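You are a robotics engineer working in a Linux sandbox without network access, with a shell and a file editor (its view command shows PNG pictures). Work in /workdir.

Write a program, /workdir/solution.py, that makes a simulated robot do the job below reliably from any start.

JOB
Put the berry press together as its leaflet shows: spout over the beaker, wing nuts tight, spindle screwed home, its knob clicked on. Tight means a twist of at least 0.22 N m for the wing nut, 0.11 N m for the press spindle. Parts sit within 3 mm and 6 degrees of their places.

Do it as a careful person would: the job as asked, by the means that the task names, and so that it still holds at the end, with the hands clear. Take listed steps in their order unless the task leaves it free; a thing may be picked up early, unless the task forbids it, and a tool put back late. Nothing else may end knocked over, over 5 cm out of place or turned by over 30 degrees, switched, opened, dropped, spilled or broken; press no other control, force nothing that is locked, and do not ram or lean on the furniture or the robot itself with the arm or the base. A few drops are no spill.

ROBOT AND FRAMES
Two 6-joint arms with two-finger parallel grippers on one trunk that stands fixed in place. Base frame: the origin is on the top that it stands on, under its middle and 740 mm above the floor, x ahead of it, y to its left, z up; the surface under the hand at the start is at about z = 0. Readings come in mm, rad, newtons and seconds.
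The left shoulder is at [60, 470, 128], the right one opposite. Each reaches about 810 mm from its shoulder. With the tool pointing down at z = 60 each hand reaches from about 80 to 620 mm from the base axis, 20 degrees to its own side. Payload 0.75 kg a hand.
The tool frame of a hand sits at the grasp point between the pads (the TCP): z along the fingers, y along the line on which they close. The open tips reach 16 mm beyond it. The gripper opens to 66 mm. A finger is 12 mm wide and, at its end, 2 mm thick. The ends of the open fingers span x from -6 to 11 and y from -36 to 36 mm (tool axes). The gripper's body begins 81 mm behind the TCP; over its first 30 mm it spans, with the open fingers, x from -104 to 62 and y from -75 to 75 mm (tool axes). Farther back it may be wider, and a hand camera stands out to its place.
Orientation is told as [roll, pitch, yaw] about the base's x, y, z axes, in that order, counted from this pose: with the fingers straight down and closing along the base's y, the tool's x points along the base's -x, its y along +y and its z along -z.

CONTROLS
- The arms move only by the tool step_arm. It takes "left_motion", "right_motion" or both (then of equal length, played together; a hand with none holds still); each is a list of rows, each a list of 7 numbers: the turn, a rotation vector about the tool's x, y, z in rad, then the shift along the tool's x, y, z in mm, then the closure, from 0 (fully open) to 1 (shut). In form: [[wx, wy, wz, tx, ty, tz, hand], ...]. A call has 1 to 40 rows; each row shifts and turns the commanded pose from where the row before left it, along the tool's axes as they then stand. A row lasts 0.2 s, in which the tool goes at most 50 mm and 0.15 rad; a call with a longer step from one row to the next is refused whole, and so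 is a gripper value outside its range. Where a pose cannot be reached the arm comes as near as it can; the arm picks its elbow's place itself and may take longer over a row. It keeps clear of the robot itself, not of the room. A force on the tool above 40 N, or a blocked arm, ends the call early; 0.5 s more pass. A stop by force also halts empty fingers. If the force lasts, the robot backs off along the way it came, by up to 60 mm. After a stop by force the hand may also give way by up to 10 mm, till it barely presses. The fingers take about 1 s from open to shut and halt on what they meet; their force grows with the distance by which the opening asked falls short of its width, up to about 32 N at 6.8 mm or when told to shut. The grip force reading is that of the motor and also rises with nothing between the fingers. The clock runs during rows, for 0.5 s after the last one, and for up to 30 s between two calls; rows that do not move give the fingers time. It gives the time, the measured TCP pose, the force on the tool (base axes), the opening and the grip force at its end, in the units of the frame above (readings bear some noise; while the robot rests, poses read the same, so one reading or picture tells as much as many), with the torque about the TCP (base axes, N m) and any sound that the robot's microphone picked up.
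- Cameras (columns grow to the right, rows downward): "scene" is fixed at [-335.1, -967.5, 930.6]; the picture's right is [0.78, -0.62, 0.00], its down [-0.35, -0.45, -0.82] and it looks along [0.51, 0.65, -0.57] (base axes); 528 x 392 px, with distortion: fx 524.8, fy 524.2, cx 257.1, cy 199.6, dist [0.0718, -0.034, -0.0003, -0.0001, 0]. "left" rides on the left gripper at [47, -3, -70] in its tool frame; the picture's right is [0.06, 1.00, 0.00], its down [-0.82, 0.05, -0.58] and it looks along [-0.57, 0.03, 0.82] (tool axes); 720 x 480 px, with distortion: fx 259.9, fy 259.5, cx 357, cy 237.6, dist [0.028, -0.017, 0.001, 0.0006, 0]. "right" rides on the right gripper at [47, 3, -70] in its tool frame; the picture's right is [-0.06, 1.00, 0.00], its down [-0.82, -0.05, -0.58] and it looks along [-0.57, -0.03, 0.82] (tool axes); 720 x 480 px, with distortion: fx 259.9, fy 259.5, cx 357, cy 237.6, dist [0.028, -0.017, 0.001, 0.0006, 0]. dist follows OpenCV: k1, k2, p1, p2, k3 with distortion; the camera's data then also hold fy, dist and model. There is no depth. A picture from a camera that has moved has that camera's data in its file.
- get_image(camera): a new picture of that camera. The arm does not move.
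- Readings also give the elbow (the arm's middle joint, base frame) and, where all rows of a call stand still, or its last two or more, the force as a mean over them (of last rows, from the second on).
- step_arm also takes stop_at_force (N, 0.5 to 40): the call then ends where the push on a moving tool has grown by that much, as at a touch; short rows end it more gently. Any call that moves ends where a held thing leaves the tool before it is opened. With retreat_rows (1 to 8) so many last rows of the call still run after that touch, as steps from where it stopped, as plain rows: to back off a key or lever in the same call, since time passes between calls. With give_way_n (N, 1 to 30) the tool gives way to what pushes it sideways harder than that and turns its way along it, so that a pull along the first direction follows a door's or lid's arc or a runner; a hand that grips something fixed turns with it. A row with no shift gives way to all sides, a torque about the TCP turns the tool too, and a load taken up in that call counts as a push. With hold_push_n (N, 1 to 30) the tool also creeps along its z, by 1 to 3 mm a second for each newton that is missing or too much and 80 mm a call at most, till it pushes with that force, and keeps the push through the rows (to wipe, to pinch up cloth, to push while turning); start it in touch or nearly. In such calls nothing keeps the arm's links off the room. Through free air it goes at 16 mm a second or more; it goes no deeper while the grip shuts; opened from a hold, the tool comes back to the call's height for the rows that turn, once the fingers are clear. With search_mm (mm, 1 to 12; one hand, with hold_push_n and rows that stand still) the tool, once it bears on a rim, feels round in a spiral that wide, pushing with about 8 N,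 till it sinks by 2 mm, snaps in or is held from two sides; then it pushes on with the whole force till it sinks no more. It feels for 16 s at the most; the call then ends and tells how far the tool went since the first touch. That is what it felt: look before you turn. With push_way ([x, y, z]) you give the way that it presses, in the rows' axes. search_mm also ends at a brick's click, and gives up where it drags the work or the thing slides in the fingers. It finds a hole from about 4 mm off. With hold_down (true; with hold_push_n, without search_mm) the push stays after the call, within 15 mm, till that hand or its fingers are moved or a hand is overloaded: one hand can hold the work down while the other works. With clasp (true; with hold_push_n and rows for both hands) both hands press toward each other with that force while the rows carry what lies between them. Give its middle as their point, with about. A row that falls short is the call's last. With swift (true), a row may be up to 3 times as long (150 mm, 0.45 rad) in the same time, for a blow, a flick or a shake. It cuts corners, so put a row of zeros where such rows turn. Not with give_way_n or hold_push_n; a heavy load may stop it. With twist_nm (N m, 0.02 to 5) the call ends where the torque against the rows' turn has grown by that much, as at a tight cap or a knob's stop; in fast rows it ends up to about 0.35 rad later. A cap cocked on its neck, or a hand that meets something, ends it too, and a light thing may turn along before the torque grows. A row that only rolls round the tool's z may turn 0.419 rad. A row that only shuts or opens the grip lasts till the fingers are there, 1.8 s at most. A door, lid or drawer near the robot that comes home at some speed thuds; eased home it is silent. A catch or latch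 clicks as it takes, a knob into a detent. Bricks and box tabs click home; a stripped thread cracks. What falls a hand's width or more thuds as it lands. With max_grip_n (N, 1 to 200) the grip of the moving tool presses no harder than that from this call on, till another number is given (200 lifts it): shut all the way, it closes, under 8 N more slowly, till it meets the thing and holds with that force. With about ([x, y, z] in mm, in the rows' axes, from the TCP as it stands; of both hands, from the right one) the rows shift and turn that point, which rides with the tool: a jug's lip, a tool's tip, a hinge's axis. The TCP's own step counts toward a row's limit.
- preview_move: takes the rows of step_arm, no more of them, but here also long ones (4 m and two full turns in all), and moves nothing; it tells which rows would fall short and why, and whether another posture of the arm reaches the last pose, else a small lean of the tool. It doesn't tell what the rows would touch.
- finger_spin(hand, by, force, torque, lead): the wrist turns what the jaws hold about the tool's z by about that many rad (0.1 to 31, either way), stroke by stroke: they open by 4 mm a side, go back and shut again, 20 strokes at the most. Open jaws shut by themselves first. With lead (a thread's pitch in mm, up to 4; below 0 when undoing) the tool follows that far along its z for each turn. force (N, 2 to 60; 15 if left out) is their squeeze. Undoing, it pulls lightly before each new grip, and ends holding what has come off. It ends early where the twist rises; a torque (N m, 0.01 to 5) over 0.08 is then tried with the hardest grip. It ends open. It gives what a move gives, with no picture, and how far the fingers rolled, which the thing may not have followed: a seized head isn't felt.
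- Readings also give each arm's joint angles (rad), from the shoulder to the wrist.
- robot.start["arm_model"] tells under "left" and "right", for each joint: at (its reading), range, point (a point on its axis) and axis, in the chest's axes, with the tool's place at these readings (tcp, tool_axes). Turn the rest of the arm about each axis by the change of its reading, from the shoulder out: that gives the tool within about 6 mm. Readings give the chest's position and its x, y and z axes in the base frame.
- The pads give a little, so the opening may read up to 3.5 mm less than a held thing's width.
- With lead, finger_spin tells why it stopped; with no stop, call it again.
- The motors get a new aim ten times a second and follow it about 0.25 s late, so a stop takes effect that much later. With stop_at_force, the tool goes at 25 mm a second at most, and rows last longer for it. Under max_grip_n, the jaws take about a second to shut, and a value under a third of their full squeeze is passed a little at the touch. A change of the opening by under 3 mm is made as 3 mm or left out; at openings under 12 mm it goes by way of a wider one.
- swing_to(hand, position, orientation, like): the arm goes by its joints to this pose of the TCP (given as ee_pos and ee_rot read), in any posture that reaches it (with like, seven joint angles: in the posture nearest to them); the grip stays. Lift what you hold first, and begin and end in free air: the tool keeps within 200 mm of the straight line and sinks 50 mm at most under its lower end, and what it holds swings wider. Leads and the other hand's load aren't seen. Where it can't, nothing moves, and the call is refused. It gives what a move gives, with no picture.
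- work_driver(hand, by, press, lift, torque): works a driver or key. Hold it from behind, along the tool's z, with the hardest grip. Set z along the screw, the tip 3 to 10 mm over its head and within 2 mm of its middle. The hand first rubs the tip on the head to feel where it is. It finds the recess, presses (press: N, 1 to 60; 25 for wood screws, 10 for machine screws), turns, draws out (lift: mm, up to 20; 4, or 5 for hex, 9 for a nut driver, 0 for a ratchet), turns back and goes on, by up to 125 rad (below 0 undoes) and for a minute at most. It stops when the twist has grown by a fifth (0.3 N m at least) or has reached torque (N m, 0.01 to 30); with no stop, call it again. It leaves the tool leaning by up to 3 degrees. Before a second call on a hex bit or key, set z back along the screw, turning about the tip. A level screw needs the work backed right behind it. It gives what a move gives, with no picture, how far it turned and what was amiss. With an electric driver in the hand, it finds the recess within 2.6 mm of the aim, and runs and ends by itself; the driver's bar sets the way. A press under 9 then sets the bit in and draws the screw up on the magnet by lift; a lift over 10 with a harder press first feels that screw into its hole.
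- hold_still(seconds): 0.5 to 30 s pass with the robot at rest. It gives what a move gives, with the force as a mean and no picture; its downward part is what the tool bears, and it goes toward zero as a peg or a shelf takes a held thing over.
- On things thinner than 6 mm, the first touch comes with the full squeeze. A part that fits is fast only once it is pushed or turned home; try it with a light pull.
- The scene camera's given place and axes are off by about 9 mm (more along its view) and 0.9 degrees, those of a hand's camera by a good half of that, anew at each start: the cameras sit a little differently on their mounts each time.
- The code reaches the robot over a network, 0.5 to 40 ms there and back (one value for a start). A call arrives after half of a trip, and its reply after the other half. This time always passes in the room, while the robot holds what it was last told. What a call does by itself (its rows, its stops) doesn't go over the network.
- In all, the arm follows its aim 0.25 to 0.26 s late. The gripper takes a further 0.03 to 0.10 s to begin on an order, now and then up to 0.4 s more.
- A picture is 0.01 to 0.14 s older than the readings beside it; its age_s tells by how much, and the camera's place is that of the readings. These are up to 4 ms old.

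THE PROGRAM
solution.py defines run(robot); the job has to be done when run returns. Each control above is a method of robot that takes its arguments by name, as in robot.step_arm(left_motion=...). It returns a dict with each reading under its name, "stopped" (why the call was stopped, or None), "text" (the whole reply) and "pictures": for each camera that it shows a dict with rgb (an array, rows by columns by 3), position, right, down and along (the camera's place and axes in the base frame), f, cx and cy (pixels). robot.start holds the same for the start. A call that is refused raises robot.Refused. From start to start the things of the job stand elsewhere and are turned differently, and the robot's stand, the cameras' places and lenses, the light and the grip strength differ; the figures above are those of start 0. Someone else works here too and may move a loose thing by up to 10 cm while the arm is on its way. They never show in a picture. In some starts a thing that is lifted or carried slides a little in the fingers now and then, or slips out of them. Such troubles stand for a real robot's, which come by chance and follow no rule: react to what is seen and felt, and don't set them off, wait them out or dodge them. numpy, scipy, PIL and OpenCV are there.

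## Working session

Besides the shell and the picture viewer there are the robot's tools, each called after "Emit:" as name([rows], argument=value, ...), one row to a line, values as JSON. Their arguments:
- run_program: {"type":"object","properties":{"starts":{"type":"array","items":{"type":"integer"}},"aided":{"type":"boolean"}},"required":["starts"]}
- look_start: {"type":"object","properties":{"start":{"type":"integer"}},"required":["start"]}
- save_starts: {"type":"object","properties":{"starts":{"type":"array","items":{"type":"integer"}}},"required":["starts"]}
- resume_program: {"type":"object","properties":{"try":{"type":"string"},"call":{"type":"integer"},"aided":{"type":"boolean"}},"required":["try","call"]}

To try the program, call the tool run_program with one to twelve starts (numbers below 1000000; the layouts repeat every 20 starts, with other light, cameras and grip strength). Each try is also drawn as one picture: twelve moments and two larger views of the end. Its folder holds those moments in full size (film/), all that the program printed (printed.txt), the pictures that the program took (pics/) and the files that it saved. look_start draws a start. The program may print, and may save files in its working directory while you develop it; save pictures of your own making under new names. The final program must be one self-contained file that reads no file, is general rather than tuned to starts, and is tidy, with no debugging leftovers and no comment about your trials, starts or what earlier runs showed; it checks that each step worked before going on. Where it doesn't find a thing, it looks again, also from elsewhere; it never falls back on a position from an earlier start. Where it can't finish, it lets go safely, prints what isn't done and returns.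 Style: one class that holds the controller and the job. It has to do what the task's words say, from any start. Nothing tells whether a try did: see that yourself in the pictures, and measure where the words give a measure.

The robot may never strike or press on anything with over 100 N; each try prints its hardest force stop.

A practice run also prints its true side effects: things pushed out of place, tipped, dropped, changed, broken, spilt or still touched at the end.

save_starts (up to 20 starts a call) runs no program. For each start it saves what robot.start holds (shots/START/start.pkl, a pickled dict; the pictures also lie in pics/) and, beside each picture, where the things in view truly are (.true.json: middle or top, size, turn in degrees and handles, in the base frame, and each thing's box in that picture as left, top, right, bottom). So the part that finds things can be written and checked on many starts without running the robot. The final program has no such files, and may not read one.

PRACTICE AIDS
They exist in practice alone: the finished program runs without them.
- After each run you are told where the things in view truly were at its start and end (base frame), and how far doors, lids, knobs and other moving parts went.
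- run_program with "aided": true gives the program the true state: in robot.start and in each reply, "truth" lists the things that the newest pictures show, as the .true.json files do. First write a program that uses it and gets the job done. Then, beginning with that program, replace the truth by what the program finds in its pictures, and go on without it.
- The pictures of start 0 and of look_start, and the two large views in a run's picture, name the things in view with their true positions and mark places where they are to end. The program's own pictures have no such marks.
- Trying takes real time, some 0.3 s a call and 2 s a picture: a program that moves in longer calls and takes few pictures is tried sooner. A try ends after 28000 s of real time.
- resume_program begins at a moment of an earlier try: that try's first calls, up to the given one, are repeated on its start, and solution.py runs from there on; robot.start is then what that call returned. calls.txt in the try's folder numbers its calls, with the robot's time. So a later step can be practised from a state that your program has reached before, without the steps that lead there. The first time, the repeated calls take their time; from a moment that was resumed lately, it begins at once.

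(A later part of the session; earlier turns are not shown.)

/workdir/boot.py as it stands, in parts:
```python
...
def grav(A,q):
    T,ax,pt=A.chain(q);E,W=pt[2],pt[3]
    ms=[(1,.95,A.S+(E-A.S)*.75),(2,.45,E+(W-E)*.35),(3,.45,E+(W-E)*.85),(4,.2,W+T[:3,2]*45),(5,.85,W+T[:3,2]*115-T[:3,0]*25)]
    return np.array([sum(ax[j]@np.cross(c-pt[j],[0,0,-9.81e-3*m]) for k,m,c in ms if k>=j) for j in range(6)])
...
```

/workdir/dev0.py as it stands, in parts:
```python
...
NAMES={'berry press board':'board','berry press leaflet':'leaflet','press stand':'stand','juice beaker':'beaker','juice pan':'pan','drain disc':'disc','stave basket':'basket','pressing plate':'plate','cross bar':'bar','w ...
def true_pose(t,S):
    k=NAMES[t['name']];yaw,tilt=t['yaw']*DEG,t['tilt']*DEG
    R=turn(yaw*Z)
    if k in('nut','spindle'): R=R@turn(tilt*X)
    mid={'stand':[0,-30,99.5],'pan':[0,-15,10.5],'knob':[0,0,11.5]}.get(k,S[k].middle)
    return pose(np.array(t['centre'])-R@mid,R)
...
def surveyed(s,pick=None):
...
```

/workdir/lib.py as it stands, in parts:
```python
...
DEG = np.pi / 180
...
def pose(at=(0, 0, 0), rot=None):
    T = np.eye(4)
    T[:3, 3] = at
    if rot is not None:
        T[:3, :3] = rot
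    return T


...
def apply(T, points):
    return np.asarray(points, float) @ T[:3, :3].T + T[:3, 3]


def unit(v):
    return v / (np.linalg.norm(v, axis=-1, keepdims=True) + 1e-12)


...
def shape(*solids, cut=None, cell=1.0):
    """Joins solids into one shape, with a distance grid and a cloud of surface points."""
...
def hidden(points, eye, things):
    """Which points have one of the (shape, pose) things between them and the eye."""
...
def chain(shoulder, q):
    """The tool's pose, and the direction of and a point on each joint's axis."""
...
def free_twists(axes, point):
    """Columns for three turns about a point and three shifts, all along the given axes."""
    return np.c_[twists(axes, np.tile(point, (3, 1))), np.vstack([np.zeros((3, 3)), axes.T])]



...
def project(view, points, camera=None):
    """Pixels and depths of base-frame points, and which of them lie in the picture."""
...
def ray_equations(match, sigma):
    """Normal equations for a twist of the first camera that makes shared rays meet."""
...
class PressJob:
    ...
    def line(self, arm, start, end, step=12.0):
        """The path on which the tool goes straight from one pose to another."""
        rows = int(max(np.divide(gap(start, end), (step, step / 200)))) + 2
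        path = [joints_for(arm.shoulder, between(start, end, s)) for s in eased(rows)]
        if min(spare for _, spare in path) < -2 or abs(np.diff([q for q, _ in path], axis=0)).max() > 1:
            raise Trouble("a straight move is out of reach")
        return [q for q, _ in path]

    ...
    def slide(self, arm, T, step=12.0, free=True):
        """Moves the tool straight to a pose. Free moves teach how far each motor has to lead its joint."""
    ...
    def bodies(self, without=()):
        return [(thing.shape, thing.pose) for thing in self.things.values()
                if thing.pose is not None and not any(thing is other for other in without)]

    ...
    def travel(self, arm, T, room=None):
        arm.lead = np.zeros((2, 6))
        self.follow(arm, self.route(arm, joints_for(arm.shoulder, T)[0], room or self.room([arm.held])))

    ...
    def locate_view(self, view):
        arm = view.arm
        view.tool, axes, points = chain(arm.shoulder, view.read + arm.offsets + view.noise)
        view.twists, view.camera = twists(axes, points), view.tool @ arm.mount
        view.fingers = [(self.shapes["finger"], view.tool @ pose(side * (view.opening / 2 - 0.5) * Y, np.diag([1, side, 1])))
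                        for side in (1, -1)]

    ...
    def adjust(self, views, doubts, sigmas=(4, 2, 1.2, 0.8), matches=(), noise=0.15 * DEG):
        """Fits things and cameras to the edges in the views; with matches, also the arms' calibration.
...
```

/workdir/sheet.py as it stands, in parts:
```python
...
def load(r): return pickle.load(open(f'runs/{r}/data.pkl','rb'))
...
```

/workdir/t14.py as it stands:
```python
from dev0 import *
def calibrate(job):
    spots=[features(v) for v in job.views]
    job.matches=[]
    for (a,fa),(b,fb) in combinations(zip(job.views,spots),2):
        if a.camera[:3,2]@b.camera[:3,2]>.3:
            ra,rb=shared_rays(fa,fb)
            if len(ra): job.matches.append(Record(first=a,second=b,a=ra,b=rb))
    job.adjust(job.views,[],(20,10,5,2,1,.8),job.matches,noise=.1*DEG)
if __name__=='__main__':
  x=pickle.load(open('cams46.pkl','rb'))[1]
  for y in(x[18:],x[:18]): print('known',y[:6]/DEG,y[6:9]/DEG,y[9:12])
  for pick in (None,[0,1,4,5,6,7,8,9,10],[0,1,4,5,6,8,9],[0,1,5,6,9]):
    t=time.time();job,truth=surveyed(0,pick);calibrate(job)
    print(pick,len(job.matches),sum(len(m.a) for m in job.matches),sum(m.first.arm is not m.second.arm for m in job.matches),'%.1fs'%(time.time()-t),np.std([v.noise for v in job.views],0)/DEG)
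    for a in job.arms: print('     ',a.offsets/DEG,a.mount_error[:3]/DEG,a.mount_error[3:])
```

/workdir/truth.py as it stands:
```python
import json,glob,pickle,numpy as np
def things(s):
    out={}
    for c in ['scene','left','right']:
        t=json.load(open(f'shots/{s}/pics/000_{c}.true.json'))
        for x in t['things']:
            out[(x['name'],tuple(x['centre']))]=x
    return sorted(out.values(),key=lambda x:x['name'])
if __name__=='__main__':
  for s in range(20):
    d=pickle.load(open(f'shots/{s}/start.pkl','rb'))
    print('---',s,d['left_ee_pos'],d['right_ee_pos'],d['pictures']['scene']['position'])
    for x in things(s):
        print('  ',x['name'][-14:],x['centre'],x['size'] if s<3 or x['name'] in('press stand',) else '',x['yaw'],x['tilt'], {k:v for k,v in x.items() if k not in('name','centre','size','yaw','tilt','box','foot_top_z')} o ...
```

Emit:
run_program(starts=[11,12,13,14,15,16,17,18,19], aided=true)

```text
start 11: the program ran to its end; ended at 113 s after 56 calls; force stops 0; side effects: none; picture: runs/019_start11/film.png
truly, at the start (base frame, mm): press stand middle [328.0, 141.0, 109.0], turned -91.0 degrees; juice beaker middle [265.0, 419.0, 30.0], turned 10.0 degrees; juice pan middle [398.0, 334.0, 20.0], turned -91.0 degrees; drain disc middle [214.0, 314.0, 21.0], turned -19.0 degrees; stave basket middle [404.0, -46.0, 44.0], turned -91.0 degrees; pressing plate middle [432.0, -205.0, 40.0], turned -123.0 degrees; cross bar middle [306.0, -94.0, 20.0], turned -91.0 degrees; wing nut middle [168.0, 174.0, 11.0], turned 89.0 degrees; wing nut middle [468.0, 39.0, 17.0], turned 80.0 degrees; press spindle middle [372.0, 466.0, 21.0], turned 117.0 degrees; spindle knob middle [197.0, -200.0, 21.0],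 turned -174.0 degrees; berry press board middle [333.0, 141.0, 5.0], turned -91.0 degrees; spindle block middle [435.0, 451.0, 24.0], turned -91.0 degrees; berry press leaflet middle [610.0, 430.0, 133.0], turned -90.0 degrees
truly, at the end (base frame, mm): press stand middle [328.0, 141.0, 109.0], turned -91.0 degrees; juice beaker middle [265.0, 419.0, 30.0], turned 10.0 degrees; juice pan middle [398.0, 334.0, 20.0], turned -91.0 degrees; drain disc middle [214.0, 314.0, 21.0], turned -19.0 degrees; stave basket middle [404.0, -46.0, 44.0], turned -91.0 degrees; pressing plate middle [432.0, -205.0, 40.0], turned -123.0 degrees; cross bar middle [306.0, -94.0, 20.0], turned -91.0 degrees; wing nut middle [168.0, 174.0, 11.0], turned 89.0 degrees; wing nut middle [468.0, 39.0, 17.0], turned 80.0 degrees; press spindle middle [372.0, 466.0, 21.0], turned 117.0 degrees; spindle knob middle [197.0, -200.0, 21.0], turned -174.0 degrees; spindle block middle [435.0, 451.0, 24.0], turned -91.0 degrees; berry press leaflet middle [610.0, 430.0, 133.0], turned -90.0 degrees; berry press board middle [333.0, 141.0, 5.0], turned -91.0 degrees

start 12: the program ran to its end; ended at 113 s after 56 calls; force stops 0; side effects: none; picture: runs/019_start12/film.png
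truly, at the start (base frame, mm): press stand middle [328.0, 79.0, 109.0], turned -88.0 degrees; juice beaker middle [235.0, 364.0, 30.0], turned -162.0 degrees; juice pan middle [387.0, 276.0, 20.0], turned -88.0 degrees; drain disc middle [243.0, 267.0, 21.0], turned -88.0 degrees; stave basket middle [413.0, -103.0, 44.0], turned -88.0 degrees; pressing plate middle [493.0, 101.0, 38.0], turned 173.0 degrees; cross bar middle [318.0, -156.0, 20.0], turned -88.0 degrees; wing nut middle [252.0, -103.0, 17.0], turned -145.0 degrees; wing nut middle [205.0, 1.0, 17.0], turned 84.0 degrees; press spindle middle [324.0, 420.0, 21.0], turned 140.0 degrees; spindle knob middle [180.0, -182.0, 18.0], turned 136.0 degrees; berry press board middle [333.0, 80.0, 5.0], turned -88.0 degrees; spindle block middle [419.0, 394.0, 24.0], turned -88.0 degrees; berry press leaflet middle [618.0, 370.0, 133.0], turned -89.0 degrees
truly, at the end (base frame, mm): press stand middle [328.0, 79.0, 109.0], turned -88.0 degrees; juice beaker middle [235.0, 364.0, 30.0], turned -162.0 degrees; juice pan middle [387.0, 276.0, 20.0], turned -88.0 degrees; drain disc middle [243.0, 267.0, 21.0], turned -88.0 degrees; stave basket middle [413.0, -103.0, 44.0], turned -88.0 degrees; pressing plate middle [493.0, 101.0, 38.0], turned 173.0 degrees; cross bar middle [318.0, -156.0, 20.0], turned -88.0 degrees; wing nut middle [252.0, -103.0, 17.0], turned -145.0 degrees; wing nut middle [205.0, 1.0, 17.0], turned 84.0 degrees; press spindle middle [324.0, 420.0, 21.0], turned 140.0 degrees; spindle knob middle [180.0, -182.0, 18.0], turned 136.0 degrees; spindle block middle [419.0, 394.0, 24.0], turned -88.0 degrees; berry press leaflet middle [618.0, 370.0, 133.0], turned -89.0 degrees

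start 13: the program ran to its end; ended at 114 s after 56 calls; force stops 0; side effects: none; picture: runs/019_start13/film.png
truly, at the start (base frame, mm): press stand middle [262.0, 37.0, 109.0], turned 87.0 degrees; juice beaker middle [260.0, 378.0, 30.0], turned -49.0 degrees; juice pan middle [389.0, 229.0, 20.0], turned -90.0 degrees; drain disc middle [185.0, 215.0, 21.0], turned 72.0 degrees; stave basket middle [465.0, -144.0, 44.0], turned -98.0 degrees; pressing plate middle [423.0, -255.0, 40.0], turned 5.0 degrees; cross bar middle [303.0, -290.0, 20.0], turned 113.0 degrees; wing nut middle [468.0, 42.0, 17.0], turned -86.0 degrees; wing nut middle [340.0, -113.0, 17.0], turned -117.0 degrees; press spindle middle [395.0, 489.0, 13.0], turned 141.0 degrees; spindle knob middle [197.0, -291.0, 21.0], turned -127.0 degrees; berry press board middle [329.0, 34.0, 5.0], turned -90.0 degrees; spindle block middle [424.0, 345.0, 24.0], turned -90.0 degrees
truly, at the end (base frame, mm): press stand middle [262.0, 37.0, 109.0], turned 87.0 degrees; juice beaker middle [260.0, 378.0, 30.0], turned -49.0 degrees; juice pan middle [389.0, 229.0, 20.0], turned -90.0 degrees; drain disc middle [185.0, 215.0, 21.0], turned 72.0 degrees; stave basket middle [465.0, -144.0, 44.0], turned -98.0 degrees; pressing plate middle [423.0, -255.0, 40.0], turned 5.0 degrees; cross bar middle [303.0, -290.0, 20.0], turned 113.0 degrees; wing nut middle [468.0, 42.0, 17.0], turned -86.0 degrees; wing nut middle [340.0, -113.0, 17.0], turned -117.0 degrees; press spindle middle [395.0, 489.0, 13.0], turned 141.0 degrees; spindle knob middle [197.0, -291.0, 21.0], turned -127.0 degrees; spindle block middle [424.0, 345.0, 24.0], turned -90.0 degrees; berry press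 leaflet middle [600.0, 393.0, 133.0], turned -90.0 degrees

start 14: the program ran to its end; ended at 109 s after 56 calls; force stops 0; side effects: none; picture: runs/019_start14/film.png
truly, at the start (base frame, mm): press stand middle [335.0, -85.0, 109.0], turned -91.0 degrees; juice beaker middle [182.0, 183.0, 27.0], turned 123.0 degrees; juice pan middle [403.0, 109.0, 20.0], turned -91.0 degrees; drain disc middle [215.0, 80.0, 21.0], turned 13.0 degrees; stave basket middle [399.0, -276.0, 44.0], turned 84.0 degrees; pressing plate middle [466.0, -420.0, 40.0], turned 59.0 degrees; cross bar middle [291.0, -346.0, 20.0], turned -91.0 degrees; wing nut middle [359.0, -384.0, 17.0], turned 25.0 degrees; wing nut middle [200.0, -331.0, 17.0], turned 147.0 degrees; press spindle middle [389.0, 257.0, 19.0], turned 87.0 degrees; spindle knob middle [222.0, -425.0, 21.0], turned 49.0 degrees; spindle block middle [440.0, 225.0, 24.0], turned -91.0 degrees; berry press leaflet middle [620.0, 222.0, 133.0], turned -90.0 degrees
truly, at the end (base frame, mm): press stand middle [335.0, -85.0, 109.0], turned -91.0 degrees; juice beaker middle [182.0, 183.0, 27.0], turned 123.0 degrees; juice pan middle [403.0, 109.0, 20.0], turned -91.0 degrees; drain disc middle [215.0, 80.0, 21.0], turned 13.0 degrees; stave basket middle [399.0, -276.0, 44.0], turned 84.0 degrees; pressing plate middle [466.0, -420.0, 40.0], turned 59.0 degrees; cross bar middle [291.0, -346.0, 20.0], turned -91.0 degrees; wing nut middle [359.0, -384.0, 17.0], turned 25.0 degrees; wing nut middle [200.0, -331.0, 17.0], turned 147.0 degrees; press spindle middle [389.0, 257.0, 19.0], turned 87.0 degrees; spindle knob middle [222.0, -425.0, 21.0], turned 49.0 degrees; spindle block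 middle [440.0, 225.0, 24.0], turned -91.0 degrees

start 15: the program ran to its end; ended at 111 s after 56 calls; force stops 0; side effects: none; picture: runs/019_start15/film.png
truly, at the start (base frame, mm): press stand middle [335.0, 80.0, 109.0], turned -90.0 degrees; juice beaker middle [198.0, 410.0, 30.0], turned -38.0 degrees; juice pan middle [400.0, 275.0, 20.0], turned -90.0 degrees; drain disc middle [248.0, 249.0, 21.0], turned 15.0 degrees; stave basket middle [415.0, -105.0, 44.0], turned -90.0 degrees; pressing plate middle [506.0, -264.0, 37.0], turned 163.0 degrees; cross bar middle [298.0, -165.0, 20.0], turned -89.0 degrees; wing nut middle [180.0, 120.0, 11.0], turned -144.0 degrees; wing nut middle [206.0, -225.0, 17.0], turned 177.0 degrees; press spindle middle [357.0, 393.0, 21.0], turned 43.0 degrees; spindle knob middle [181.0, -128.0, 18.0], turned -96.0 degrees; berry press board middle [340.0, 80.0, 5.0], turned -90.0 degrees; spindle block middle [435.0, 392.0, 24.0], turned -90.0 degrees; berry press leaflet middle [615.0, 373.0, 133.0], turned -92.0 degrees
truly, at the end (base frame, mm): press stand middle [335.0, 80.0, 109.0], turned -90.0 degrees; juice beaker middle [198.0, 410.0, 30.0], turned -38.0 degrees; juice pan middle [400.0, 275.0, 20.0], turned -90.0 degrees; drain disc middle [248.0, 249.0, 21.0], turned 15.0 degrees; stave basket middle [415.0, -105.0, 44.0], turned -90.0 degrees; pressing plate middle [506.0, -264.0, 37.0], turned 163.0 degrees; cross bar middle [298.0, -165.0, 20.0], turned -89.0 degrees; wing nut middle [180.0, 120.0, 11.0], turned -144.0 degrees; wing nut middle [206.0, -225.0, 17.0], turned 177.0 degrees; press spindle middle [357.0, 393.0, 21.0], turned 43.0 degrees; spindle knob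 middle [181.0, -128.0, 18.0], turned -96.0 degrees; spindle block middle [435.0, 392.0, 24.0], turned -90.0 degrees; berry press leaflet middle [615.0, 373.0, 133.0], turned -92.0 degrees

start 16: the program ran to its end; ended at 112 s after 56 calls; force stops 0; side effects: none; picture: runs/019_start16/film.png
truly, at the start (base frame, mm): press stand middle [334.0, 77.0, 109.0], turned -88.0 degrees; juice beaker middle [176.0, 168.0, 27.0], turned -111.0 degrees; juice pan middle [341.0, 273.0, 20.0], turned 105.0 degrees; drain disc middle [501.0, 35.0, 19.0], turned 9.0 degrees; stave basket middle [436.0, -103.0, 44.0], turned -67.0 degrees; pressing plate middle [494.0, -236.0, 40.0], turned 180.0 degrees; cross bar middle [309.0, -212.0, 20.0], turned -73.0 degrees; wing nut middle [225.0, -159.0, 17.0], turned 15.0 degrees; wing nut middle [200.0, -235.0, 17.0], turned -83.0 degrees; press spindle middle [476.0, 159.0, 21.0], turned 81.0 degrees; spindle knob middle [182.0, -94.0, 18.0], turned 10.0 degrees; berry press board middle [339.0, 77.0, 5.0], turned -88.0 degrees; spindle block middle [424.0, 392.0, 24.0], turned -88.0 degrees; berry press leaflet middle [611.0, 367.0, 133.0], turned -90.0 degrees
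truly, at the end (base frame, mm): press stand middle [334.0, 77.0, 109.0], turned -88.0 degrees; juice beaker middle [176.0, 168.0, 27.0], turned -111.0 degrees; juice pan middle [341.0, 273.0, 20.0], turned 105.0 degrees; drain disc middle [501.0, 35.0, 19.0], turned 9.0 degrees; stave basket middle [436.0, -103.0, 44.0], turned -67.0 degrees; pressing plate middle [494.0, -236.0, 40.0], turned 180.0 degrees; cross bar middle [309.0, -212.0, 20.0], turned -73.0 degrees; wing nut middle [225.0, -159.0, 17.0], turned 15.0 degrees; wing nut middle [200.0, -235.0, 17.0], turned -83.0 degrees; press spindle middle [476.0, 159.0, 21.0], turned 81.0 degrees; spindle knob middle [182.0, -94.0, 18.0], turned 10.0 degrees; spindle block middle [424.0, 392.0, 24.0], turned -88.0 degrees; berry press leaflet middle [611.0, 367.0, 133.0], turned -90.0 degrees

start 17: the program ran to its end; ended at 110 s after 56 calls; force stops 0; side effects: none; picture: runs/019_start17/film.png
truly, at the start (base frame, mm): press stand middle [328.0, 27.0, 109.0], turned -91.0 degrees; juice beaker middle [179.0, 309.0, 28.0], turned 97.0 degrees; juice pan middle [396.0, 221.0, 20.0], turned -91.0 degrees; drain disc middle [208.0, 195.0, 21.0], turned -84.0 degrees; stave basket middle [406.0, -159.0, 44.0], turned -91.0 degrees; pressing plate middle [434.0, -333.0, 39.0], turned -35.0 degrees; cross bar middle [308.0, -208.0, 20.0], turned -91.0 degrees; wing nut middle [184.0, -215.0, 17.0], turned -171.0 degrees; wing nut middle [255.0, -241.0, 17.0], turned -112.0 degrees; press spindle middle [472.0, 321.0, 24.0], turned 83.0 degrees; spindle knob middle [199.0, -317.0, 21.0], turned -128.0 degrees; berry press board middle [333.0, 27.0, 5.0], turned -91.0 degrees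; spindle block middle [432.0, 338.0, 24.0], turned -91.0 degrees; berry press leaflet middle [605.0, 312.0, 133.0], turned -90.0 degrees
truly, at the end (base frame, mm): press stand middle [328.0, 27.0, 109.0], turned -91.0 degrees; juice beaker middle [179.0, 309.0, 28.0], turned 97.0 degrees; juice pan middle [396.0, 221.0, 20.0], turned -91.0 degrees; drain disc middle [208.0, 195.0, 21.0], turned -84.0 degrees; stave basket middle [406.0, -159.0, 44.0], turned -91.0 degrees; pressing plate middle [434.0, -333.0, 39.0], turned -35.0 degrees; cross bar middle [308.0, -208.0, 20.0], turned -91.0 degrees; wing nut middle [184.0, -215.0, 17.0], turned -171.0 degrees; wing nut middle [255.0, -241.0, 17.0], turned -112.0 degrees; press spindle middle [472.0, 321.0, 24.0], turned 83.0 degrees; spindle knob middle [199.0, -317.0, 21.0], turned -128.0 degrees; spindle block middle [432.0, 338.0, 24.0], turned -91.0 degrees; berry press leaflet middle [605.0, 312.0, 133.0], turned -90.0 degrees

start 18: the program ran to its end; ended at 112 s after 56 calls; force stops 0; side effects: none; picture: runs/019_start18/film.png
truly, at the start (base frame, mm): press stand middle [275.0, -35.0, 109.0], turned -88.0 degrees; juice beaker middle [173.0, 299.0, 30.0], turned 50.0 degrees; juice pan middle [332.0, 163.0, 20.0], turned -88.0 degrees; drain disc middle [136.0, 148.0, 21.0], turned 91.0 degrees; stave basket middle [363.0, -216.0, 44.0], turned -88.0 degrees; pressing plate middle [427.0, -335.0, 40.0], turned -143.0 degrees; cross bar middle [270.0, -345.0, 20.0], turned -88.0 degrees; wing nut middle [324.0, -300.0, 17.0], turned 65.0 degrees; wing nut middle [152.0, -149.0, 17.0], turned -76.0 degrees; press spindle middle [298.0, 277.0, 21.0], turned -104.0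 degrees; spindle knob middle [246.0, -192.0, 21.0], turned 3.0 degrees; berry press board middle [280.0, -35.0, 5.0], turned -88.0 degrees; spindle block middle [362.0, 281.0, 24.0], turned -88.0 degrees; berry press leaflet middle [560.0, 280.0, 133.0], turned -90.0 degrees
truly, at the end (base frame, mm): press stand middle [275.0, -35.0, 109.0], turned -88.0 degrees; juice beaker middle [173.0, 299.0, 30.0], turned 50.0 degrees; juice pan middle [332.0, 163.0, 20.0], turned -88.0 degrees; drain disc middle [136.0, 148.0, 21.0], turned 91.0 degrees; stave basket middle [363.0, -216.0, 44.0], turned -88.0 degrees; pressing plate middle [427.0, -335.0, 40.0], turned -143.0 degrees; cross bar middle [270.0, -345.0, 20.0], turned -88.0 degrees; wing nut middle [324.0, -300.0, 17.0], turned 65.0 degrees; wing nut middle [152.0, -149.0, 17.0], turned -76.0 degrees; press spindle middle [298.0, 277.0, 21.0], turned -104.0 degrees; spindle knob middle [246.0, -192.0, 21.0], turned 3.0 degrees; spindle block middle [362.0, 281.0, 24.0], turned -88.0 degrees; berry press leaflet middle [560.0, 280.0, 133.0], turned -90.0 degrees

start 19: the program ran to its end; ended at 111 s after 56 calls; force stops 0; side effects: none; picture: runs/019_start19/film.png
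truly, at the start (base frame, mm): press stand middle [276.0, -24.0, 109.0], turned -89.0 degrees; juice beaker middle [205.0, 303.0, 30.0], turned 48.0 degrees; juice pan middle [336.0, 173.0, 20.0], turned -89.0 degrees; drain disc middle [137.0, 163.0, 21.0], turned 59.0 degrees; stave basket middle [361.0, -206.0, 44.0], turned -89.0 degrees; pressing plate middle [404.0, -324.0, 40.0], turned -109.0 degrees; cross bar middle [149.0, -252.0, 20.0], turned 145.0 degrees; wing nut middle [143.0, -110.0, 17.0], turned 111.0 degrees; wing nut middle [315.0, -295.0, 17.0], turned 63.0 degrees; press spindle middle [430.0, 13.0, 15.0], turned -168.0 degrees; spindle knob middle [194.0, -380.0, 20.0], turned -42.0 degrees; spindle block middle [368.0, 291.0, 24.0], turned -89.0 degrees; berry press leaflet middle [564.0, 269.0, 133.0], turned -89.0 degrees; berry press board middle [281.0, -23.0, 5.0], turned -89.0 degrees
truly, at the end (base frame, mm): press stand middle [276.0, -24.0, 109.0], turned -89.0 degrees; juice beaker middle [205.0, 303.0, 30.0], turned 48.0 degrees; juice pan middle [336.0, 173.0, 20.0], turned -89.0 degrees; drain disc middle [137.0, 163.0, 21.0], turned 59.0 degrees; stave basket middle [361.0, -206.0, 44.0], turned -89.0 degrees; pressing plate middle [404.0, -324.0, 40.0], turned -109.0 degrees; cross bar middle [149.0, -252.0, 20.0], turned 145.0 degrees; wing nut middle [143.0, -110.0, 17.0], turned 111.0 degrees; wing nut middle [315.0, -295.0, 17.0], turned 63.0 degrees; press spindle middle [430.0, 13.0, 15.0], turned -168.0 degrees; spindle knob middle [194.0, -380.0, 20.0], turned -42.0 degrees; spindle block middle [368.0, 291.0, 24.0], turned -89.0 degrees; berry press leaflet middle [564.0, 269.0, 133.0], turned -89.0 degrees
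```

```bash
cd /workdir
grep -L "^None" runs/01[89]_*/log.txt; cat runs/01[89]_*/log.txt | grep -v "^None" | head; df -h /workdir | tail -1
```

```text
/dev/vda        252G  2.6G   79G   4% /
```

```bash
cd /workdir && cat > t15.py <<'E'
from dev0 import *
from t14 import calibrate
import sys
from multiprocessing import Pool
cv2.setNumThreads(1)
def one(s):
    job,truth=surveyed(s,[0,1,4,5,6,7,8,9,10]);calibrate(job)
    ix={id(v):i for i,v in enumerate(job.views)}
    pickle.dump(([(a.offsets,a.mount,a.mount_error) for a in job.arms],[v.noise for v in job.views],[(ix[id(m.first)],ix[id(m.second)],m.a,m.b) for m in job.matches]),open(f'cal/{s}.pkl','wb'))
    return f"{s} {len(job.matches)} {sum(len(m.a) for m in job.matches)} x{sum(m.first.arm is not m.second.arm for m in job.matches)} "+' '.join(f"{(a.offsets/DEG).round(1)} {a.mount_error[3:].round()}" for a in job.arms)+f" n{np.std([v.noise for v in job.views])/DEG:.3f}"
if __name__=='__main__':
    for r in Pool(2).imap(one,range(20)): print(r,flush=True)
E
mkdir -p cal; export OMP_NUM_THREADS=1 OPENBLAS_NUM_THREADS=1; time python3 t15.py
cat >> dev0.py <<'E'
def calibrated(s):
    job,truth=surveyed(s,[0,1,4,5,6,7,8,9,10]);A,N,M=pickle.load(open(f'/workdir/cal/{s}.pkl','rb'))
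    for a,x in zip(job.arms,A): a.offsets,a.mount,a.mount_error=x
    for v,n in zip(job.views,N): v.noise=n;job.locate_view(v)
    job.matches=[Record(first=job.views[i],second=job.views[j],a=a,b=b) for i,j,a,b in M]
    T=[]
    for t in truth+true_things(s):
        if t['name'] in NAMES and not any(u['name']==t['name'] and np.linalg.norm(np.subtract(u['centre'],t['centre']))<10 for u in T): T.append(t)
    return job,T
E
```

```text
0 74 2635 x16 [-0.1 -0.2  0.2  0.2 -0.4 -1.5] [-4.  4. -7.] [-1.  -0.2 -0.4  2.7  0.8  1.4] [-1. -4.  2.] n0.034
1 70 2907 x13 [-0.4  0.2 -0.6  0.3 -2.  -6.3] [-1. -2.  3.] [ 1.7  0.5 -0.5 -6.6 -0.3 -3.1] [2. 3. 7.] n0.074
2 83 3215 x21 [ 2.2 -0.2  0.2 -5.8 -0.4 -0.7] [-0. -1. -3.] [ 0.1 -0.2  0.3  0.2 -1.3  2.2] [-1.  0. -9.] n0.056
3 66 2924 x13 [ 0.6  0.1 -0.1 -1.9 -1.  -0.5] [  1.  -5. -13.] [-0.   0.5 -0.4 -0.2 -0.4  0.3] [-1.  2.  8.] n0.031
4 78 3277 x20 [ 0.5 -0.1 -0.4 -1.1  0.4 -1.3] [ 2.  4. -0.] [ 0.8  0.  -0.2 -1.8 -0.7 -3.5] [ 1. -3.  5.] n0.034
5 73 2952 x15 [ 0.8  0.1  0.  -1.6  0.5 -0.8] [ -1.  -3. -11.] [ 0.2 -0.   0.2 -0.2 -0.5  2.3] [-7.  5. -8.] n0.035
6 74 2707 x17 [ 0.4 -0.2  0.3 -1.4 -1.2  0.3] [-3.  5. -5.] [ 0.6  0.2 -0.2 -2.2 -0.5  3.9] [ 0.  0. -8.] n0.030
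7 71 2761 x18 [ 1.1 -0.3 -0.6 -0.1  3.7  3.1] [-1. -2. -2.] [ 2.2  0.1 -1.1 -3.5 -1.   5.8] [-3.  3. -4.] n0.033
8 73 2979 x16 [ 1.2 -0.4  0.3 -2.4  0.1  0.6] [ 1. -0. 10.] [ 0.8 -0.  -0.1 -1.1 -1.4  4.2] [-1.  6.  2.] n0.029
9 75 3029 x15 [ 0.3  0.4 -1.   0.  -1.5 -3. ] [-2. -3. -5.] [ 0.8  0.2 -0.3 -2.  -3.5 -0.2] [-1. -0. -3.] n0.033
10 63 2667 x7 [ 1.1 -0.3 -0.5 -2.7  1.8  3.2] [-3. -1. -9.] [ 0.7 -0.1  0.2 -1.4 -0.  -4.1] [-0.  1. -2.] n0.034
11 76 2899 x20 [-0.4  0.5 -0.9  0.2 -0.   0.3] [-3. -3.  6.] [-0.8  0.1  0.3  1.5  0.3  1.7] [-4.  0.  3.] n0.037
12 69 2773 x13 [-1.   0.4 -0.8  2.8  0.1  1.1] [-2.  6.  5.] [ 0.2  0.  -0.3 -1.3  0.1 -1.8] [-2.  0.  3.] n0.033
13 81 3566 x17 [ 0.8  0.  -0.3 -2.9 -1.9 -2.2] [  4.   3. -10.] [-1.1  0.3 -0.1  2.7 -1.2 -6.6] [ -7.   2. -11.] n0.044
14 78 3077 x19 [ 0.1 -0.6  0.4  0.   1.6  0.9] [ 1. -2. -6.] [-0.2 -0.3 -0.   1.6  1.1  1.3] [-3. -2. -0.] n0.030
15 68 2794 x12 [ 0.8 -0.   0.1 -1.5  2.3 -1. ] [-5. -2. -1.] [ 1.1 -0.1 -0.2 -2.4  0.5  2.3] [-3. -3.  8.] n0.043
16 76 3307 x18 [ 0.1  0.2 -0.5  1.1  2.   3.4] [-8. -2.  4.] [-0.1 -0.1  0.2  1.8 -1.4  4.5] [2. 2. 2.] n0.033
17 80 3193 x18 [-0.7  0.   0.1  2.7  0.6  1.9] [1. 7. 1.] [-0.5 -0.1 -0.4  2.1  0.8  0.2] [ 2. -2. -0.] n0.032
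18 69 2850 x10 [ 0.8  0.   0.3 -2.4  2.4  1.5] [0. 2. 5.] [-1.4  0.4  0.5  5.1  1.  -0.3] [-4.  4.  7.] n0.053
19 82 3448 x21 [ 0.9  0.2 -0.4 -3.9  0.8  0.2] [ 0.  2. -3.] [-0.2 -0.  -0.3 -0.5  2.   1.7] [ 2.  0. -0.] n0.053
real	2m20.730s
user	4m23.128s
sys	0m10.102s
```

```bash
cd /workdir && cat > t16.py <<'E'
from dev0 import *
for s in (1,2,18):
    job,truth=calibrated(s)
    def res():
        r=[]
        for m in job.matches:
            A,B=m.first.camera,m.second.camera;a,b,base=m.a@A[:3,:3].T,m.b@B[:3,:3].T,A[:3,3]-B[:3,3]
            r.append(np.cross(a,b)@base*260/np.linalg.norm(np.c_[np.cross(base,a),np.cross(base,b)],axis=1))
        return np.median(abs(np.concatenate(r)))
    print(s,res(),job.views[0].K[0,0],job.views[0].dist)
    job.adjust(job.views,[],(2,2,1,1,.8,.8),job.matches,noise=.1*DEG)
    print(res());
    for a in job.arms: print('     ',a.offsets/DEG,a.mount_error[:3]/DEG,a.mount_error[3:])
    if s==1:
      for v in job.views: print(v.arm.name,(v.read/DEG).round(),v.noise/DEG)
E
python3 t16.py
```

```text
1 0.18431180803653308 259.9 [ 0.03 -0.02  0.    0.    0.  ]
0.18448655793753233
      [-0.39  0.24 -0.59  0.25 -2.03 -6.33] [-0.32  0.13 -0.12] [-1.01 -1.68  3.34]
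      [ 1.75  0.52 -0.47 -6.62 -0.33 -3.11] [-0.1 -0.1 -0.2] [1.58 3.15 6.63]
left [ -6. -21.   4.  -9. 114.  -8.] [-0.   -0.05  0.    0.11  0.07 -0.  ]
left [ -8.  -5. -15.  -6. 104.   1.] [ 0.   -0.01  0.04  0.08  0.04  0.06]
left [ -0. -58.  30. -37.  89.  47.] [0.01 0.1  0.08 0.08 0.02 0.01]
left [-43.  -4. -10. -19. 102. -44.] [ 0.02 -0.02 -0.02 -0.12 -0.03 -0.04]
left [-37.   9. -28.  -9.  96. -36.] [ 0.04 -0.01 -0.   -0.01 -0.   -0.02]
left [-52.   9. -29.  -7.  95.  31.] [-0.05 -0.   -0.04 -0.08 -0.06 -0.04]
left [-39.  14. -37.  -1. 115. 101.] [ 0.03  0.01  0.02 -0.05  0.01 -0.02]
left [-38.  -9.  -4.   2. 101.  43.] [-0.   -0.   -0.02 -0.05 -0.01  0.01]
left [-52.   1. -24.  14. 115. -91.] [-0.03 -0.03 -0.07  0.04 -0.05  0.05]
right [  6. -20.   3.   9. 114.   8.] [ 0.04  0.02  0.07  0.    0.03 -0.03]
right [  8.  -5. -15.   6. 104.  -2.] [ 0.05  0.03  0.01 -0.04 -0.02 -0.04]
right [ -1. -57.  30.  38.  90. -48.] [ 0.06 -0.28 -0.29  0.01 -0.33 -0.3 ]
right [ 43.  -4. -10.  19. 102.  44.] [-0.09  0.09  0.04  0.06  0.02  0.05]
right [ 37.   8. -26.   9.  96.  36.] [-0.04 -0.01  0.03  0.02  0.04  0.12]
right [ 52.   9. -29.   7.  95. -31.] [-0.01  0.03  0.02  0.03  0.09  0.09]
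right [  39.   14.  -37.    1.  115. -101.] [-0.03  0.01  0.06 -0.02  0.1  -0.01]
right [ 38.  -9.  -4.  -2. 101. -42.] [ 0.02  0.04  0.02 -0.03  0.1   0.08]
right [ 52.   1. -24. -14. 115.  91.] [-0.    0.07  0.04 -0.05 -0.02  0.03]
2 0.17033079087012618 259.9 [ 0.03 -0.02  0.    0.    0.  ]
0.17009405704014882
      [ 2.15 -0.24  0.24 -5.79 -0.42 -0.65] [-0.52  0.22  0.13] [-0.04 -1.19 -2.76]
      [ 0.06 -0.24  0.33  0.22 -1.28  2.21] [-0.28 -0.56 -0.3 ] [-1.3   0.49 -8.7 ]
18 0.15507241319184478 259.9 [ 0.03 -0.02  0.    0.    0.  ]
0.15505438006428152
      [ 0.81  0.02  0.26 -2.38  2.38  1.47] [-0.29 -0.05  0.01] [0.4  2.22 5.43]
      [-1.44  0.43  0.52  5.14  0.95 -0.27] [-0.14  0.02  0.05] [-3.81  3.7   6.61]
```

```bash
cd /workdir && cat > t17.py <<'E'
from dev0 import *
O=[];N=[]
for s in range(20):
    A,n,M=pickle.load(open(f'cal/{s}.pkl','rb'));n=np.array(n).reshape(2,9,6)
    for k,sg in enumerate(([-1,1,1,-1,1,-1],[1]*6)):
        O.append(np.r_[A[k][0]*sg/DEG,1]);N.append((n[k]*sg/DEG).ravel())
O=np.array(O);N=np.array(N)
print(np.corrcoef(O[:,:6].T));print(O.std(0),O.mean(0))
B=np.linalg.lstsq(O,N,rcond=None)[0];R=N-O@B
print('std',N.std(),R.std()*np.sqrt(40/33))
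np.set_printoptions(precision=3)
print(N.std(0).reshape(9,6));print(R.std(0).reshape(9,6))
for j in (3,6): print(j);print((np.linalg.lstsq(O[:,[3,4,5,6]],N,rcond=None)[0])[j-3].reshape(9,6))
u,sv,vt=np.linalg.svd(N,full_matrices=False);print(sv[:8]);print(vt[0].reshape(9,6));print(np.corrcoef(u[:,0],O[:,:6].T)[0]);print(vt[1].reshape(9,6));print(np.corrcoef(u[:,1],O[:,:6].T)[0])
E
python3 t17.py
```

```text
[[ 1.    0.32 -0.37 -0.92 -0.34  0.19]
 [ 0.32  1.   -0.47 -0.3  -0.26 -0.01]
 [-0.37 -0.47  1.    0.38  0.08 -0.11]
 [-0.92 -0.3   0.38  1.    0.17 -0.01]
 [-0.34 -0.26  0.08  0.17  1.   -0.36]
 [ 0.19 -0.01 -0.11 -0.01 -0.36  1.  ]]
[0.88 0.26 0.39 2.4  1.4  2.71 0.  ] [-0.13  0.02 -0.17  0.38  0.05  0.32  1.  ]
std 0.04061221984440095 0.03599607574675344
[[0.029 0.04  0.029 0.045 0.036 0.027]
 [0.028 0.03  0.034 0.044 0.044 0.033]
 [0.02  0.056 0.064 0.076 0.075 0.054]
 [0.034 0.029 0.03  0.031 0.03  0.03 ]
 [0.028 0.028 0.026 0.032 0.033 0.034]
 [0.03  0.041 0.03  0.049 0.032 0.039]
 [0.023 0.029 0.024 0.03  0.029 0.028]
 [0.03  0.029 0.024 0.047 0.035 0.038]
 [0.036 0.031 0.033 0.031 0.034 0.024]]
[[0.027 0.034 0.027 0.04  0.034 0.023]
 [0.024 0.027 0.027 0.04  0.038 0.029]
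 [0.017 0.045 0.054 0.061 0.067 0.045]
 [0.03  0.027 0.028 0.025 0.029 0.026]
 [0.026 0.027 0.025 0.03  0.033 0.029]
 [0.028 0.036 0.025 0.043 0.028 0.037]
 [0.022 0.029 0.022 0.027 0.027 0.027]
 [0.028 0.027 0.019 0.04  0.033 0.032]
 [0.034 0.027 0.028 0.029 0.031 0.022]]
3
[[-0.004  0.005  0.002  0.002  0.001 -0.001]
 [-0.002  0.004  0.007  0.005  0.009  0.006]
 [-0.004  0.007  0.001  0.014 -0.002  0.01 ]
 [ 0.004 -0.002 -0.002 -0.004  0.001 -0.002]
 [ 0.003 -0.002  0.001 -0.001  0.002 -0.004]
 [-0.002 -0.004  0.001 -0.006 -0.003 -0.   ]
 [ 0.001  0.001  0.001 -0.    -0.002 -0.   ]
 [ 0.002 -0.003 -0.004 -0.006 -0.001 -0.006]
 [ 0.002 -0.005 -0.006 -0.001 -0.005 -0.002]]
6
[[-0.004  0.009  0.004 -0.006  0.004  0.007]
 [ 0.003 -0.004  0.024 -0.024  0.015 -0.008]
 [ 0.001 -0.02  -0.044  0.008 -0.057 -0.039]
 [-0.02   0.027 -0.007  0.032  0.006  0.007]
 [-0.    -0.023  0.005 -0.002  0.009  0.024]
 [-0.004 -0.013  0.011  0.017  0.01   0.007]
 [ 0.001  0.01   0.016 -0.01   0.012  0.003]
 [ 0.023  0.027 -0.001  0.002  0.008  0.005]
 [ 0.002 -0.012 -0.007 -0.019 -0.006 -0.006]]
[1.043 0.738 0.577 0.456 0.389 0.375 0.359 0.316]
[[-0.045  0.125  0.092  0.003  0.047  0.009]
 [ 0.011  0.046  0.169 -0.015  0.118  0.011]
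 [ 0.021 -0.279 -0.441  0.262 -0.553 -0.269]
 [-0.044  0.149  0.017  0.115  0.076  0.016]
 [ 0.005 -0.109  0.041 -0.008  0.071  0.129]
 [-0.025 -0.038  0.055 -0.015  0.094  0.08 ]
 [-0.033  0.038  0.119 -0.077  0.117  0.006]
 [ 0.087  0.097 -0.008 -0.136  0.104  0.026]
 [ 0.022 -0.029 -0.044 -0.125 -0.074 -0.012]]
[ 1.    -0.062  0.217  0.214  0.057  0.028 -0.281]
[[ 0.082 -0.006 -0.04  -0.194 -0.059 -0.007]
 [ 0.032 -0.041  0.022 -0.322  0.003 -0.208]
 [ 0.037 -0.009  0.015 -0.467  0.056 -0.302]
 [-0.244  0.043 -0.102  0.153 -0.094  0.099]
 [-0.02  -0.083  0.016  0.055  0.026  0.185]
 [-0.034 -0.124  0.021  0.361  0.022  0.156]
 [ 0.022  0.078  0.068  0.083  0.075  0.079]
 [ 0.144  0.166  0.045  0.255  0.009 -0.018]
 [-0.017 -0.025 -0.046  0.068 -0.037  0.018]]
[ 1.     0.32   0.057 -0.384 -0.414 -0.007 -0.002]
```

```bash
cd /workdir && cat > t18.py <<'E'
from dev0 import *
import os
if not os.path.exists('cal/lin.pkl'):
    D=[]
    for s in range(20):
        job,_=calibrated(s);n=len(job.views);N=6*n+12;H=np.zeros((N,N));g=np.zeros(N);Js={}
        for i,v in enumerate(job.views):
            J=np.zeros((6,N));J[:,6*i:6*i+6]=v.twists;k=6*n+6*(i>=9);J[:,k:k+6]=free_twists(v.camera[:3,:3].T,v.camera[:3,3]);Js[id(v)]=J
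        for m in job.matches:
            h,b=ray_equations(m,.6);J=Js[id(m.first)]-Js[id(m.second)];H+=J.T@h@J;g+=J.T@b
        e0=np.r_[np.concatenate([v.noise+v.arm.offsets for v in job.views]),job.arms[0].mount_error,job.arms[1].mount_error]
        lev=[]
        for v in job.views:
            T,ax,pt=chain(v.arm.shoulder,v.read);lev.append((ax*np.cross(T[:3,3]-110*T[:3,2]-pt,-Z)).sum(1)/100)
        D.append((H,H@e0+g,np.array([v.read for v in job.views]),np.array(lev)))
    pickle.dump(D,open('cal/lin.pkl','wb'))
D=pickle.load(open('cal/lin.pkl','rb'))
def ev(white=.08,scale=[0]*6,grav=[0]*6,gp=[0]*6,L=1.,gq=[0]*6,Lq=1.):
    tot=0
    for H,b,q,lev in D:
        S=np.zeros_like(H);S[108:,108:]=np.diag(np.tile([(.4*DEG)**2]*3+[25]*3,2))
        for k in(0,1):
            r=slice(9*k,9*k+9)
            for j in range(6):
                ix=54*k+6*np.arange(9)+j;x=q[r,j];l=lev[r,j];d2=((q[r][:,None]-q[r][None])**2).sum(2)
                S[np.ix_(ix,ix)]=DEG**2*(9+np.eye(9)*np.broadcast_to(white,6)[j]**2+scale[j]**2*np.outer(x,x)+grav[j]**2*np.outer(l,l)+gp[j]**2*np.exp(-.5*(x[:,None]-x)**2/L**2)+gq[j]**2*np.exp(-.5*d2/Lq**2))
        Lc=np.linalg.cholesky(S);M=np.eye(len(S))+Lc.T@H@Lc;c=Lc.T@b
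        tot+=-.5*np.linalg.slogdet(M)[1]+.5*c@np.linalg.solve(M,c)
    return tot
base=ev()
for w in(.04,.06,.08,.1,.13): print('white',w,round(ev(w)-base,1))
for name,vals in(('scale',(.1,.3,1)),('grav',(.05,.15,.4)),('gp',(.1,.3))):
    for j in range(6): print(name,j,[round(ev(.06,**{name:np.eye(6)[j]*v})-base,1) for v in vals])
E
python3 t18.py
```

```text
white 0.04 63.3
white 0.06 97.7
white 0.08 0.0
white 0.1 -129.4
white 0.13 -328.9
scale 0 [np.float64(90.9), np.float64(64.1), np.float64(19.0)]
scale 1 [np.float64(106.5), np.float64(97.8), np.float64(57.8)]
scale 2 [np.float64(117.7), np.float64(125.2), np.float64(90.6)]
scale 3 [np.float64(109.6), np.float64(102.4), np.float64(62.5)]
scale 4 [np.float64(99.0), np.float64(93.8), np.float64(59.6)]
scale 5 [np.float64(66.2), np.float64(25.7), np.float64(-22.0)]
grav 0 [np.float64(97.7), np.float64(97.7), np.float64(97.7)]
grav 1 [np.float64(103.3), np.float64(81.3), np.float64(45.6)]
grav 2 [np.float64(97.6), np.float64(96.4), np.float64(86.0)]
grav 3 [np.float64(100.9), np.float64(109.8), np.float64(100.7)]
grav 4 [np.float64(99.7), np.float64(108.2), np.float64(109.6)]
grav 5 [np.float64(97.7), np.float64(97.7), np.float64(97.7)]
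gp 0 [np.float64(91.3), np.float64(62.8)]
gp 1 [np.float64(107.5), np.float64(109.2)]
gp 2 [np.float64(115.3), np.float64(129.6)]
gp 3 [np.float64(108.3), np.float64(99.3)]
gp 4 [np.float64(99.1), np.float64(95.2)]
gp 5 [np.float64(70.7), np.float64(-15.6)]
```

```bash
cd /workdir
cat > t19.py <<'E'
from dev0 import *
R=[]
for s in range(20):
    job,truth=calibrated(s)
    for t in truth:
        k=NAMES[t['name']]
        if k in job.shapes:
            n=k if k not in job.things else k+'2'
            job.things[n]=Record(name=n,kind=k,shape=job.shapes[k],pose=true_pose(t,job.shapes),base=None,ok=t['tilt']==0 or (k=='nut' and t['tilt']==90),t=t)
    for th in job.things.values():
        if not th.ok: continue
        for i,v in enumerate(job.views):
            p=apply(th.pose,th.shape.skin);n=th.shape.normals@th.pose[:3,:3].T;eye=v.camera[:3,3]
            px,d,seen=project(v,p);seen&=((unit(eye-p)*n).sum(1)>.4)&(d<600)
            if seen.sum()<5: continue
            seen[seen]=~hidden(p[seen]+n[seen],eye,job.bodies([job.things.get('board')])+v.fingers)
            if seen.sum()<5: continue
            u=px[seen].round().astype(int);R.append((s,i,th.kind,v.rgb[u[:,1],u[:,0]]))
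pickle.dump(R,open('cal/col.pkl','wb'))
E
python3 t19.py; cat > t20.py <<'E'
import pickle,numpy as np,cv2
R=pickle.load(open('cal/col.pkl','rb'))
kinds=sorted({r[2] for r in R});W=500
ims=[]
for k in kinds:
    im=np.full((W,W,3),255,np.uint8);c=np.vstack([r[3] for r in R if r[2]==k]).astype(float)
    c=c[np.random.permutation(len(c))[:6000]]
    l=np.log(c+8);u=l[:,0]-l[:,1];v=l[:,1]-l[:,2]
    cv2.line(im,(150,0),(150,W),(0,0,0));cv2.line(im,(0,350),(W,350),(0,0,0))
    for a,b,x in zip(u,v,c): cv2.circle(im,(int(150+a*200),int(350-b*200)),1,tuple(int(y) for y in x[::-1]*.85),-1)
    cv2.putText(im,k,(160,20),0,.7,(0,0,0),2);ims.append(im)
    print(k,len(c),'u',np.percentile(u,[10,50,90]).round(2),'v',np.percentile(v,[10,50,90]).round(2),'L',np.percentile(c.mean(1),[10,50,90]).round())
while len(ims)%4: ims.append(ims[0]*0)
cv2.imwrite('v/m.png',cv2.resize(np.vstack([np.hstack(ims[i:i+4]) for i in range(0,len(ims),4)]),None,fx=.75,fy=.75,interpolation=cv2.INTER_AREA))
E
python3 t20.py
```

```text
bar 6000 u [0.06 0.82 1.01] v [0.   0.08 0.18] L [ 64. 102. 225.]
basket 6000 u [0.03 0.22 0.37] v [0.09 0.34 0.56] L [ 31.  62. 157.]
beaker 6000 u [-0.31 -0.21 -0.06] v [-0.18 -0.1   0.06] L [ 31. 109. 181.]
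block 6000 u [0.05 0.17 0.22] v [0.15 0.35 0.42] L [ 67. 157. 192.]
board 6000 u [0.   0.05 0.13] v [0.04 0.11 0.2 ] L [ 76. 143. 194.]
disc 6000 u [-0.02  0.02  0.07] v [0.01 0.06 0.12] L [ 66. 109. 156.]
knob 6000 u [0.02 0.28 0.38] v [0.05 0.22 0.35] L [ 46.  94. 184.]
nut 6000 u [0.03 0.15 0.26] v [0.12 0.47 0.77] L [ 61. 107. 185.]
pan 6000 u [0.02 0.06 0.12] v [0.09 0.17 0.27] L [ 65. 125. 207.]
plate 6000 u [0.   0.14 0.23] v [0.04 0.26 0.39] L [ 74. 174. 234.]
spindle 893 u [-0.13  0.    0.14] v [-0.04  0.04  0.26] L [ 48.  82. 153.]
stand 6000 u [0.09 0.75 0.99] v [0.01 0.09 0.17] L [ 48.  83. 142.]
```

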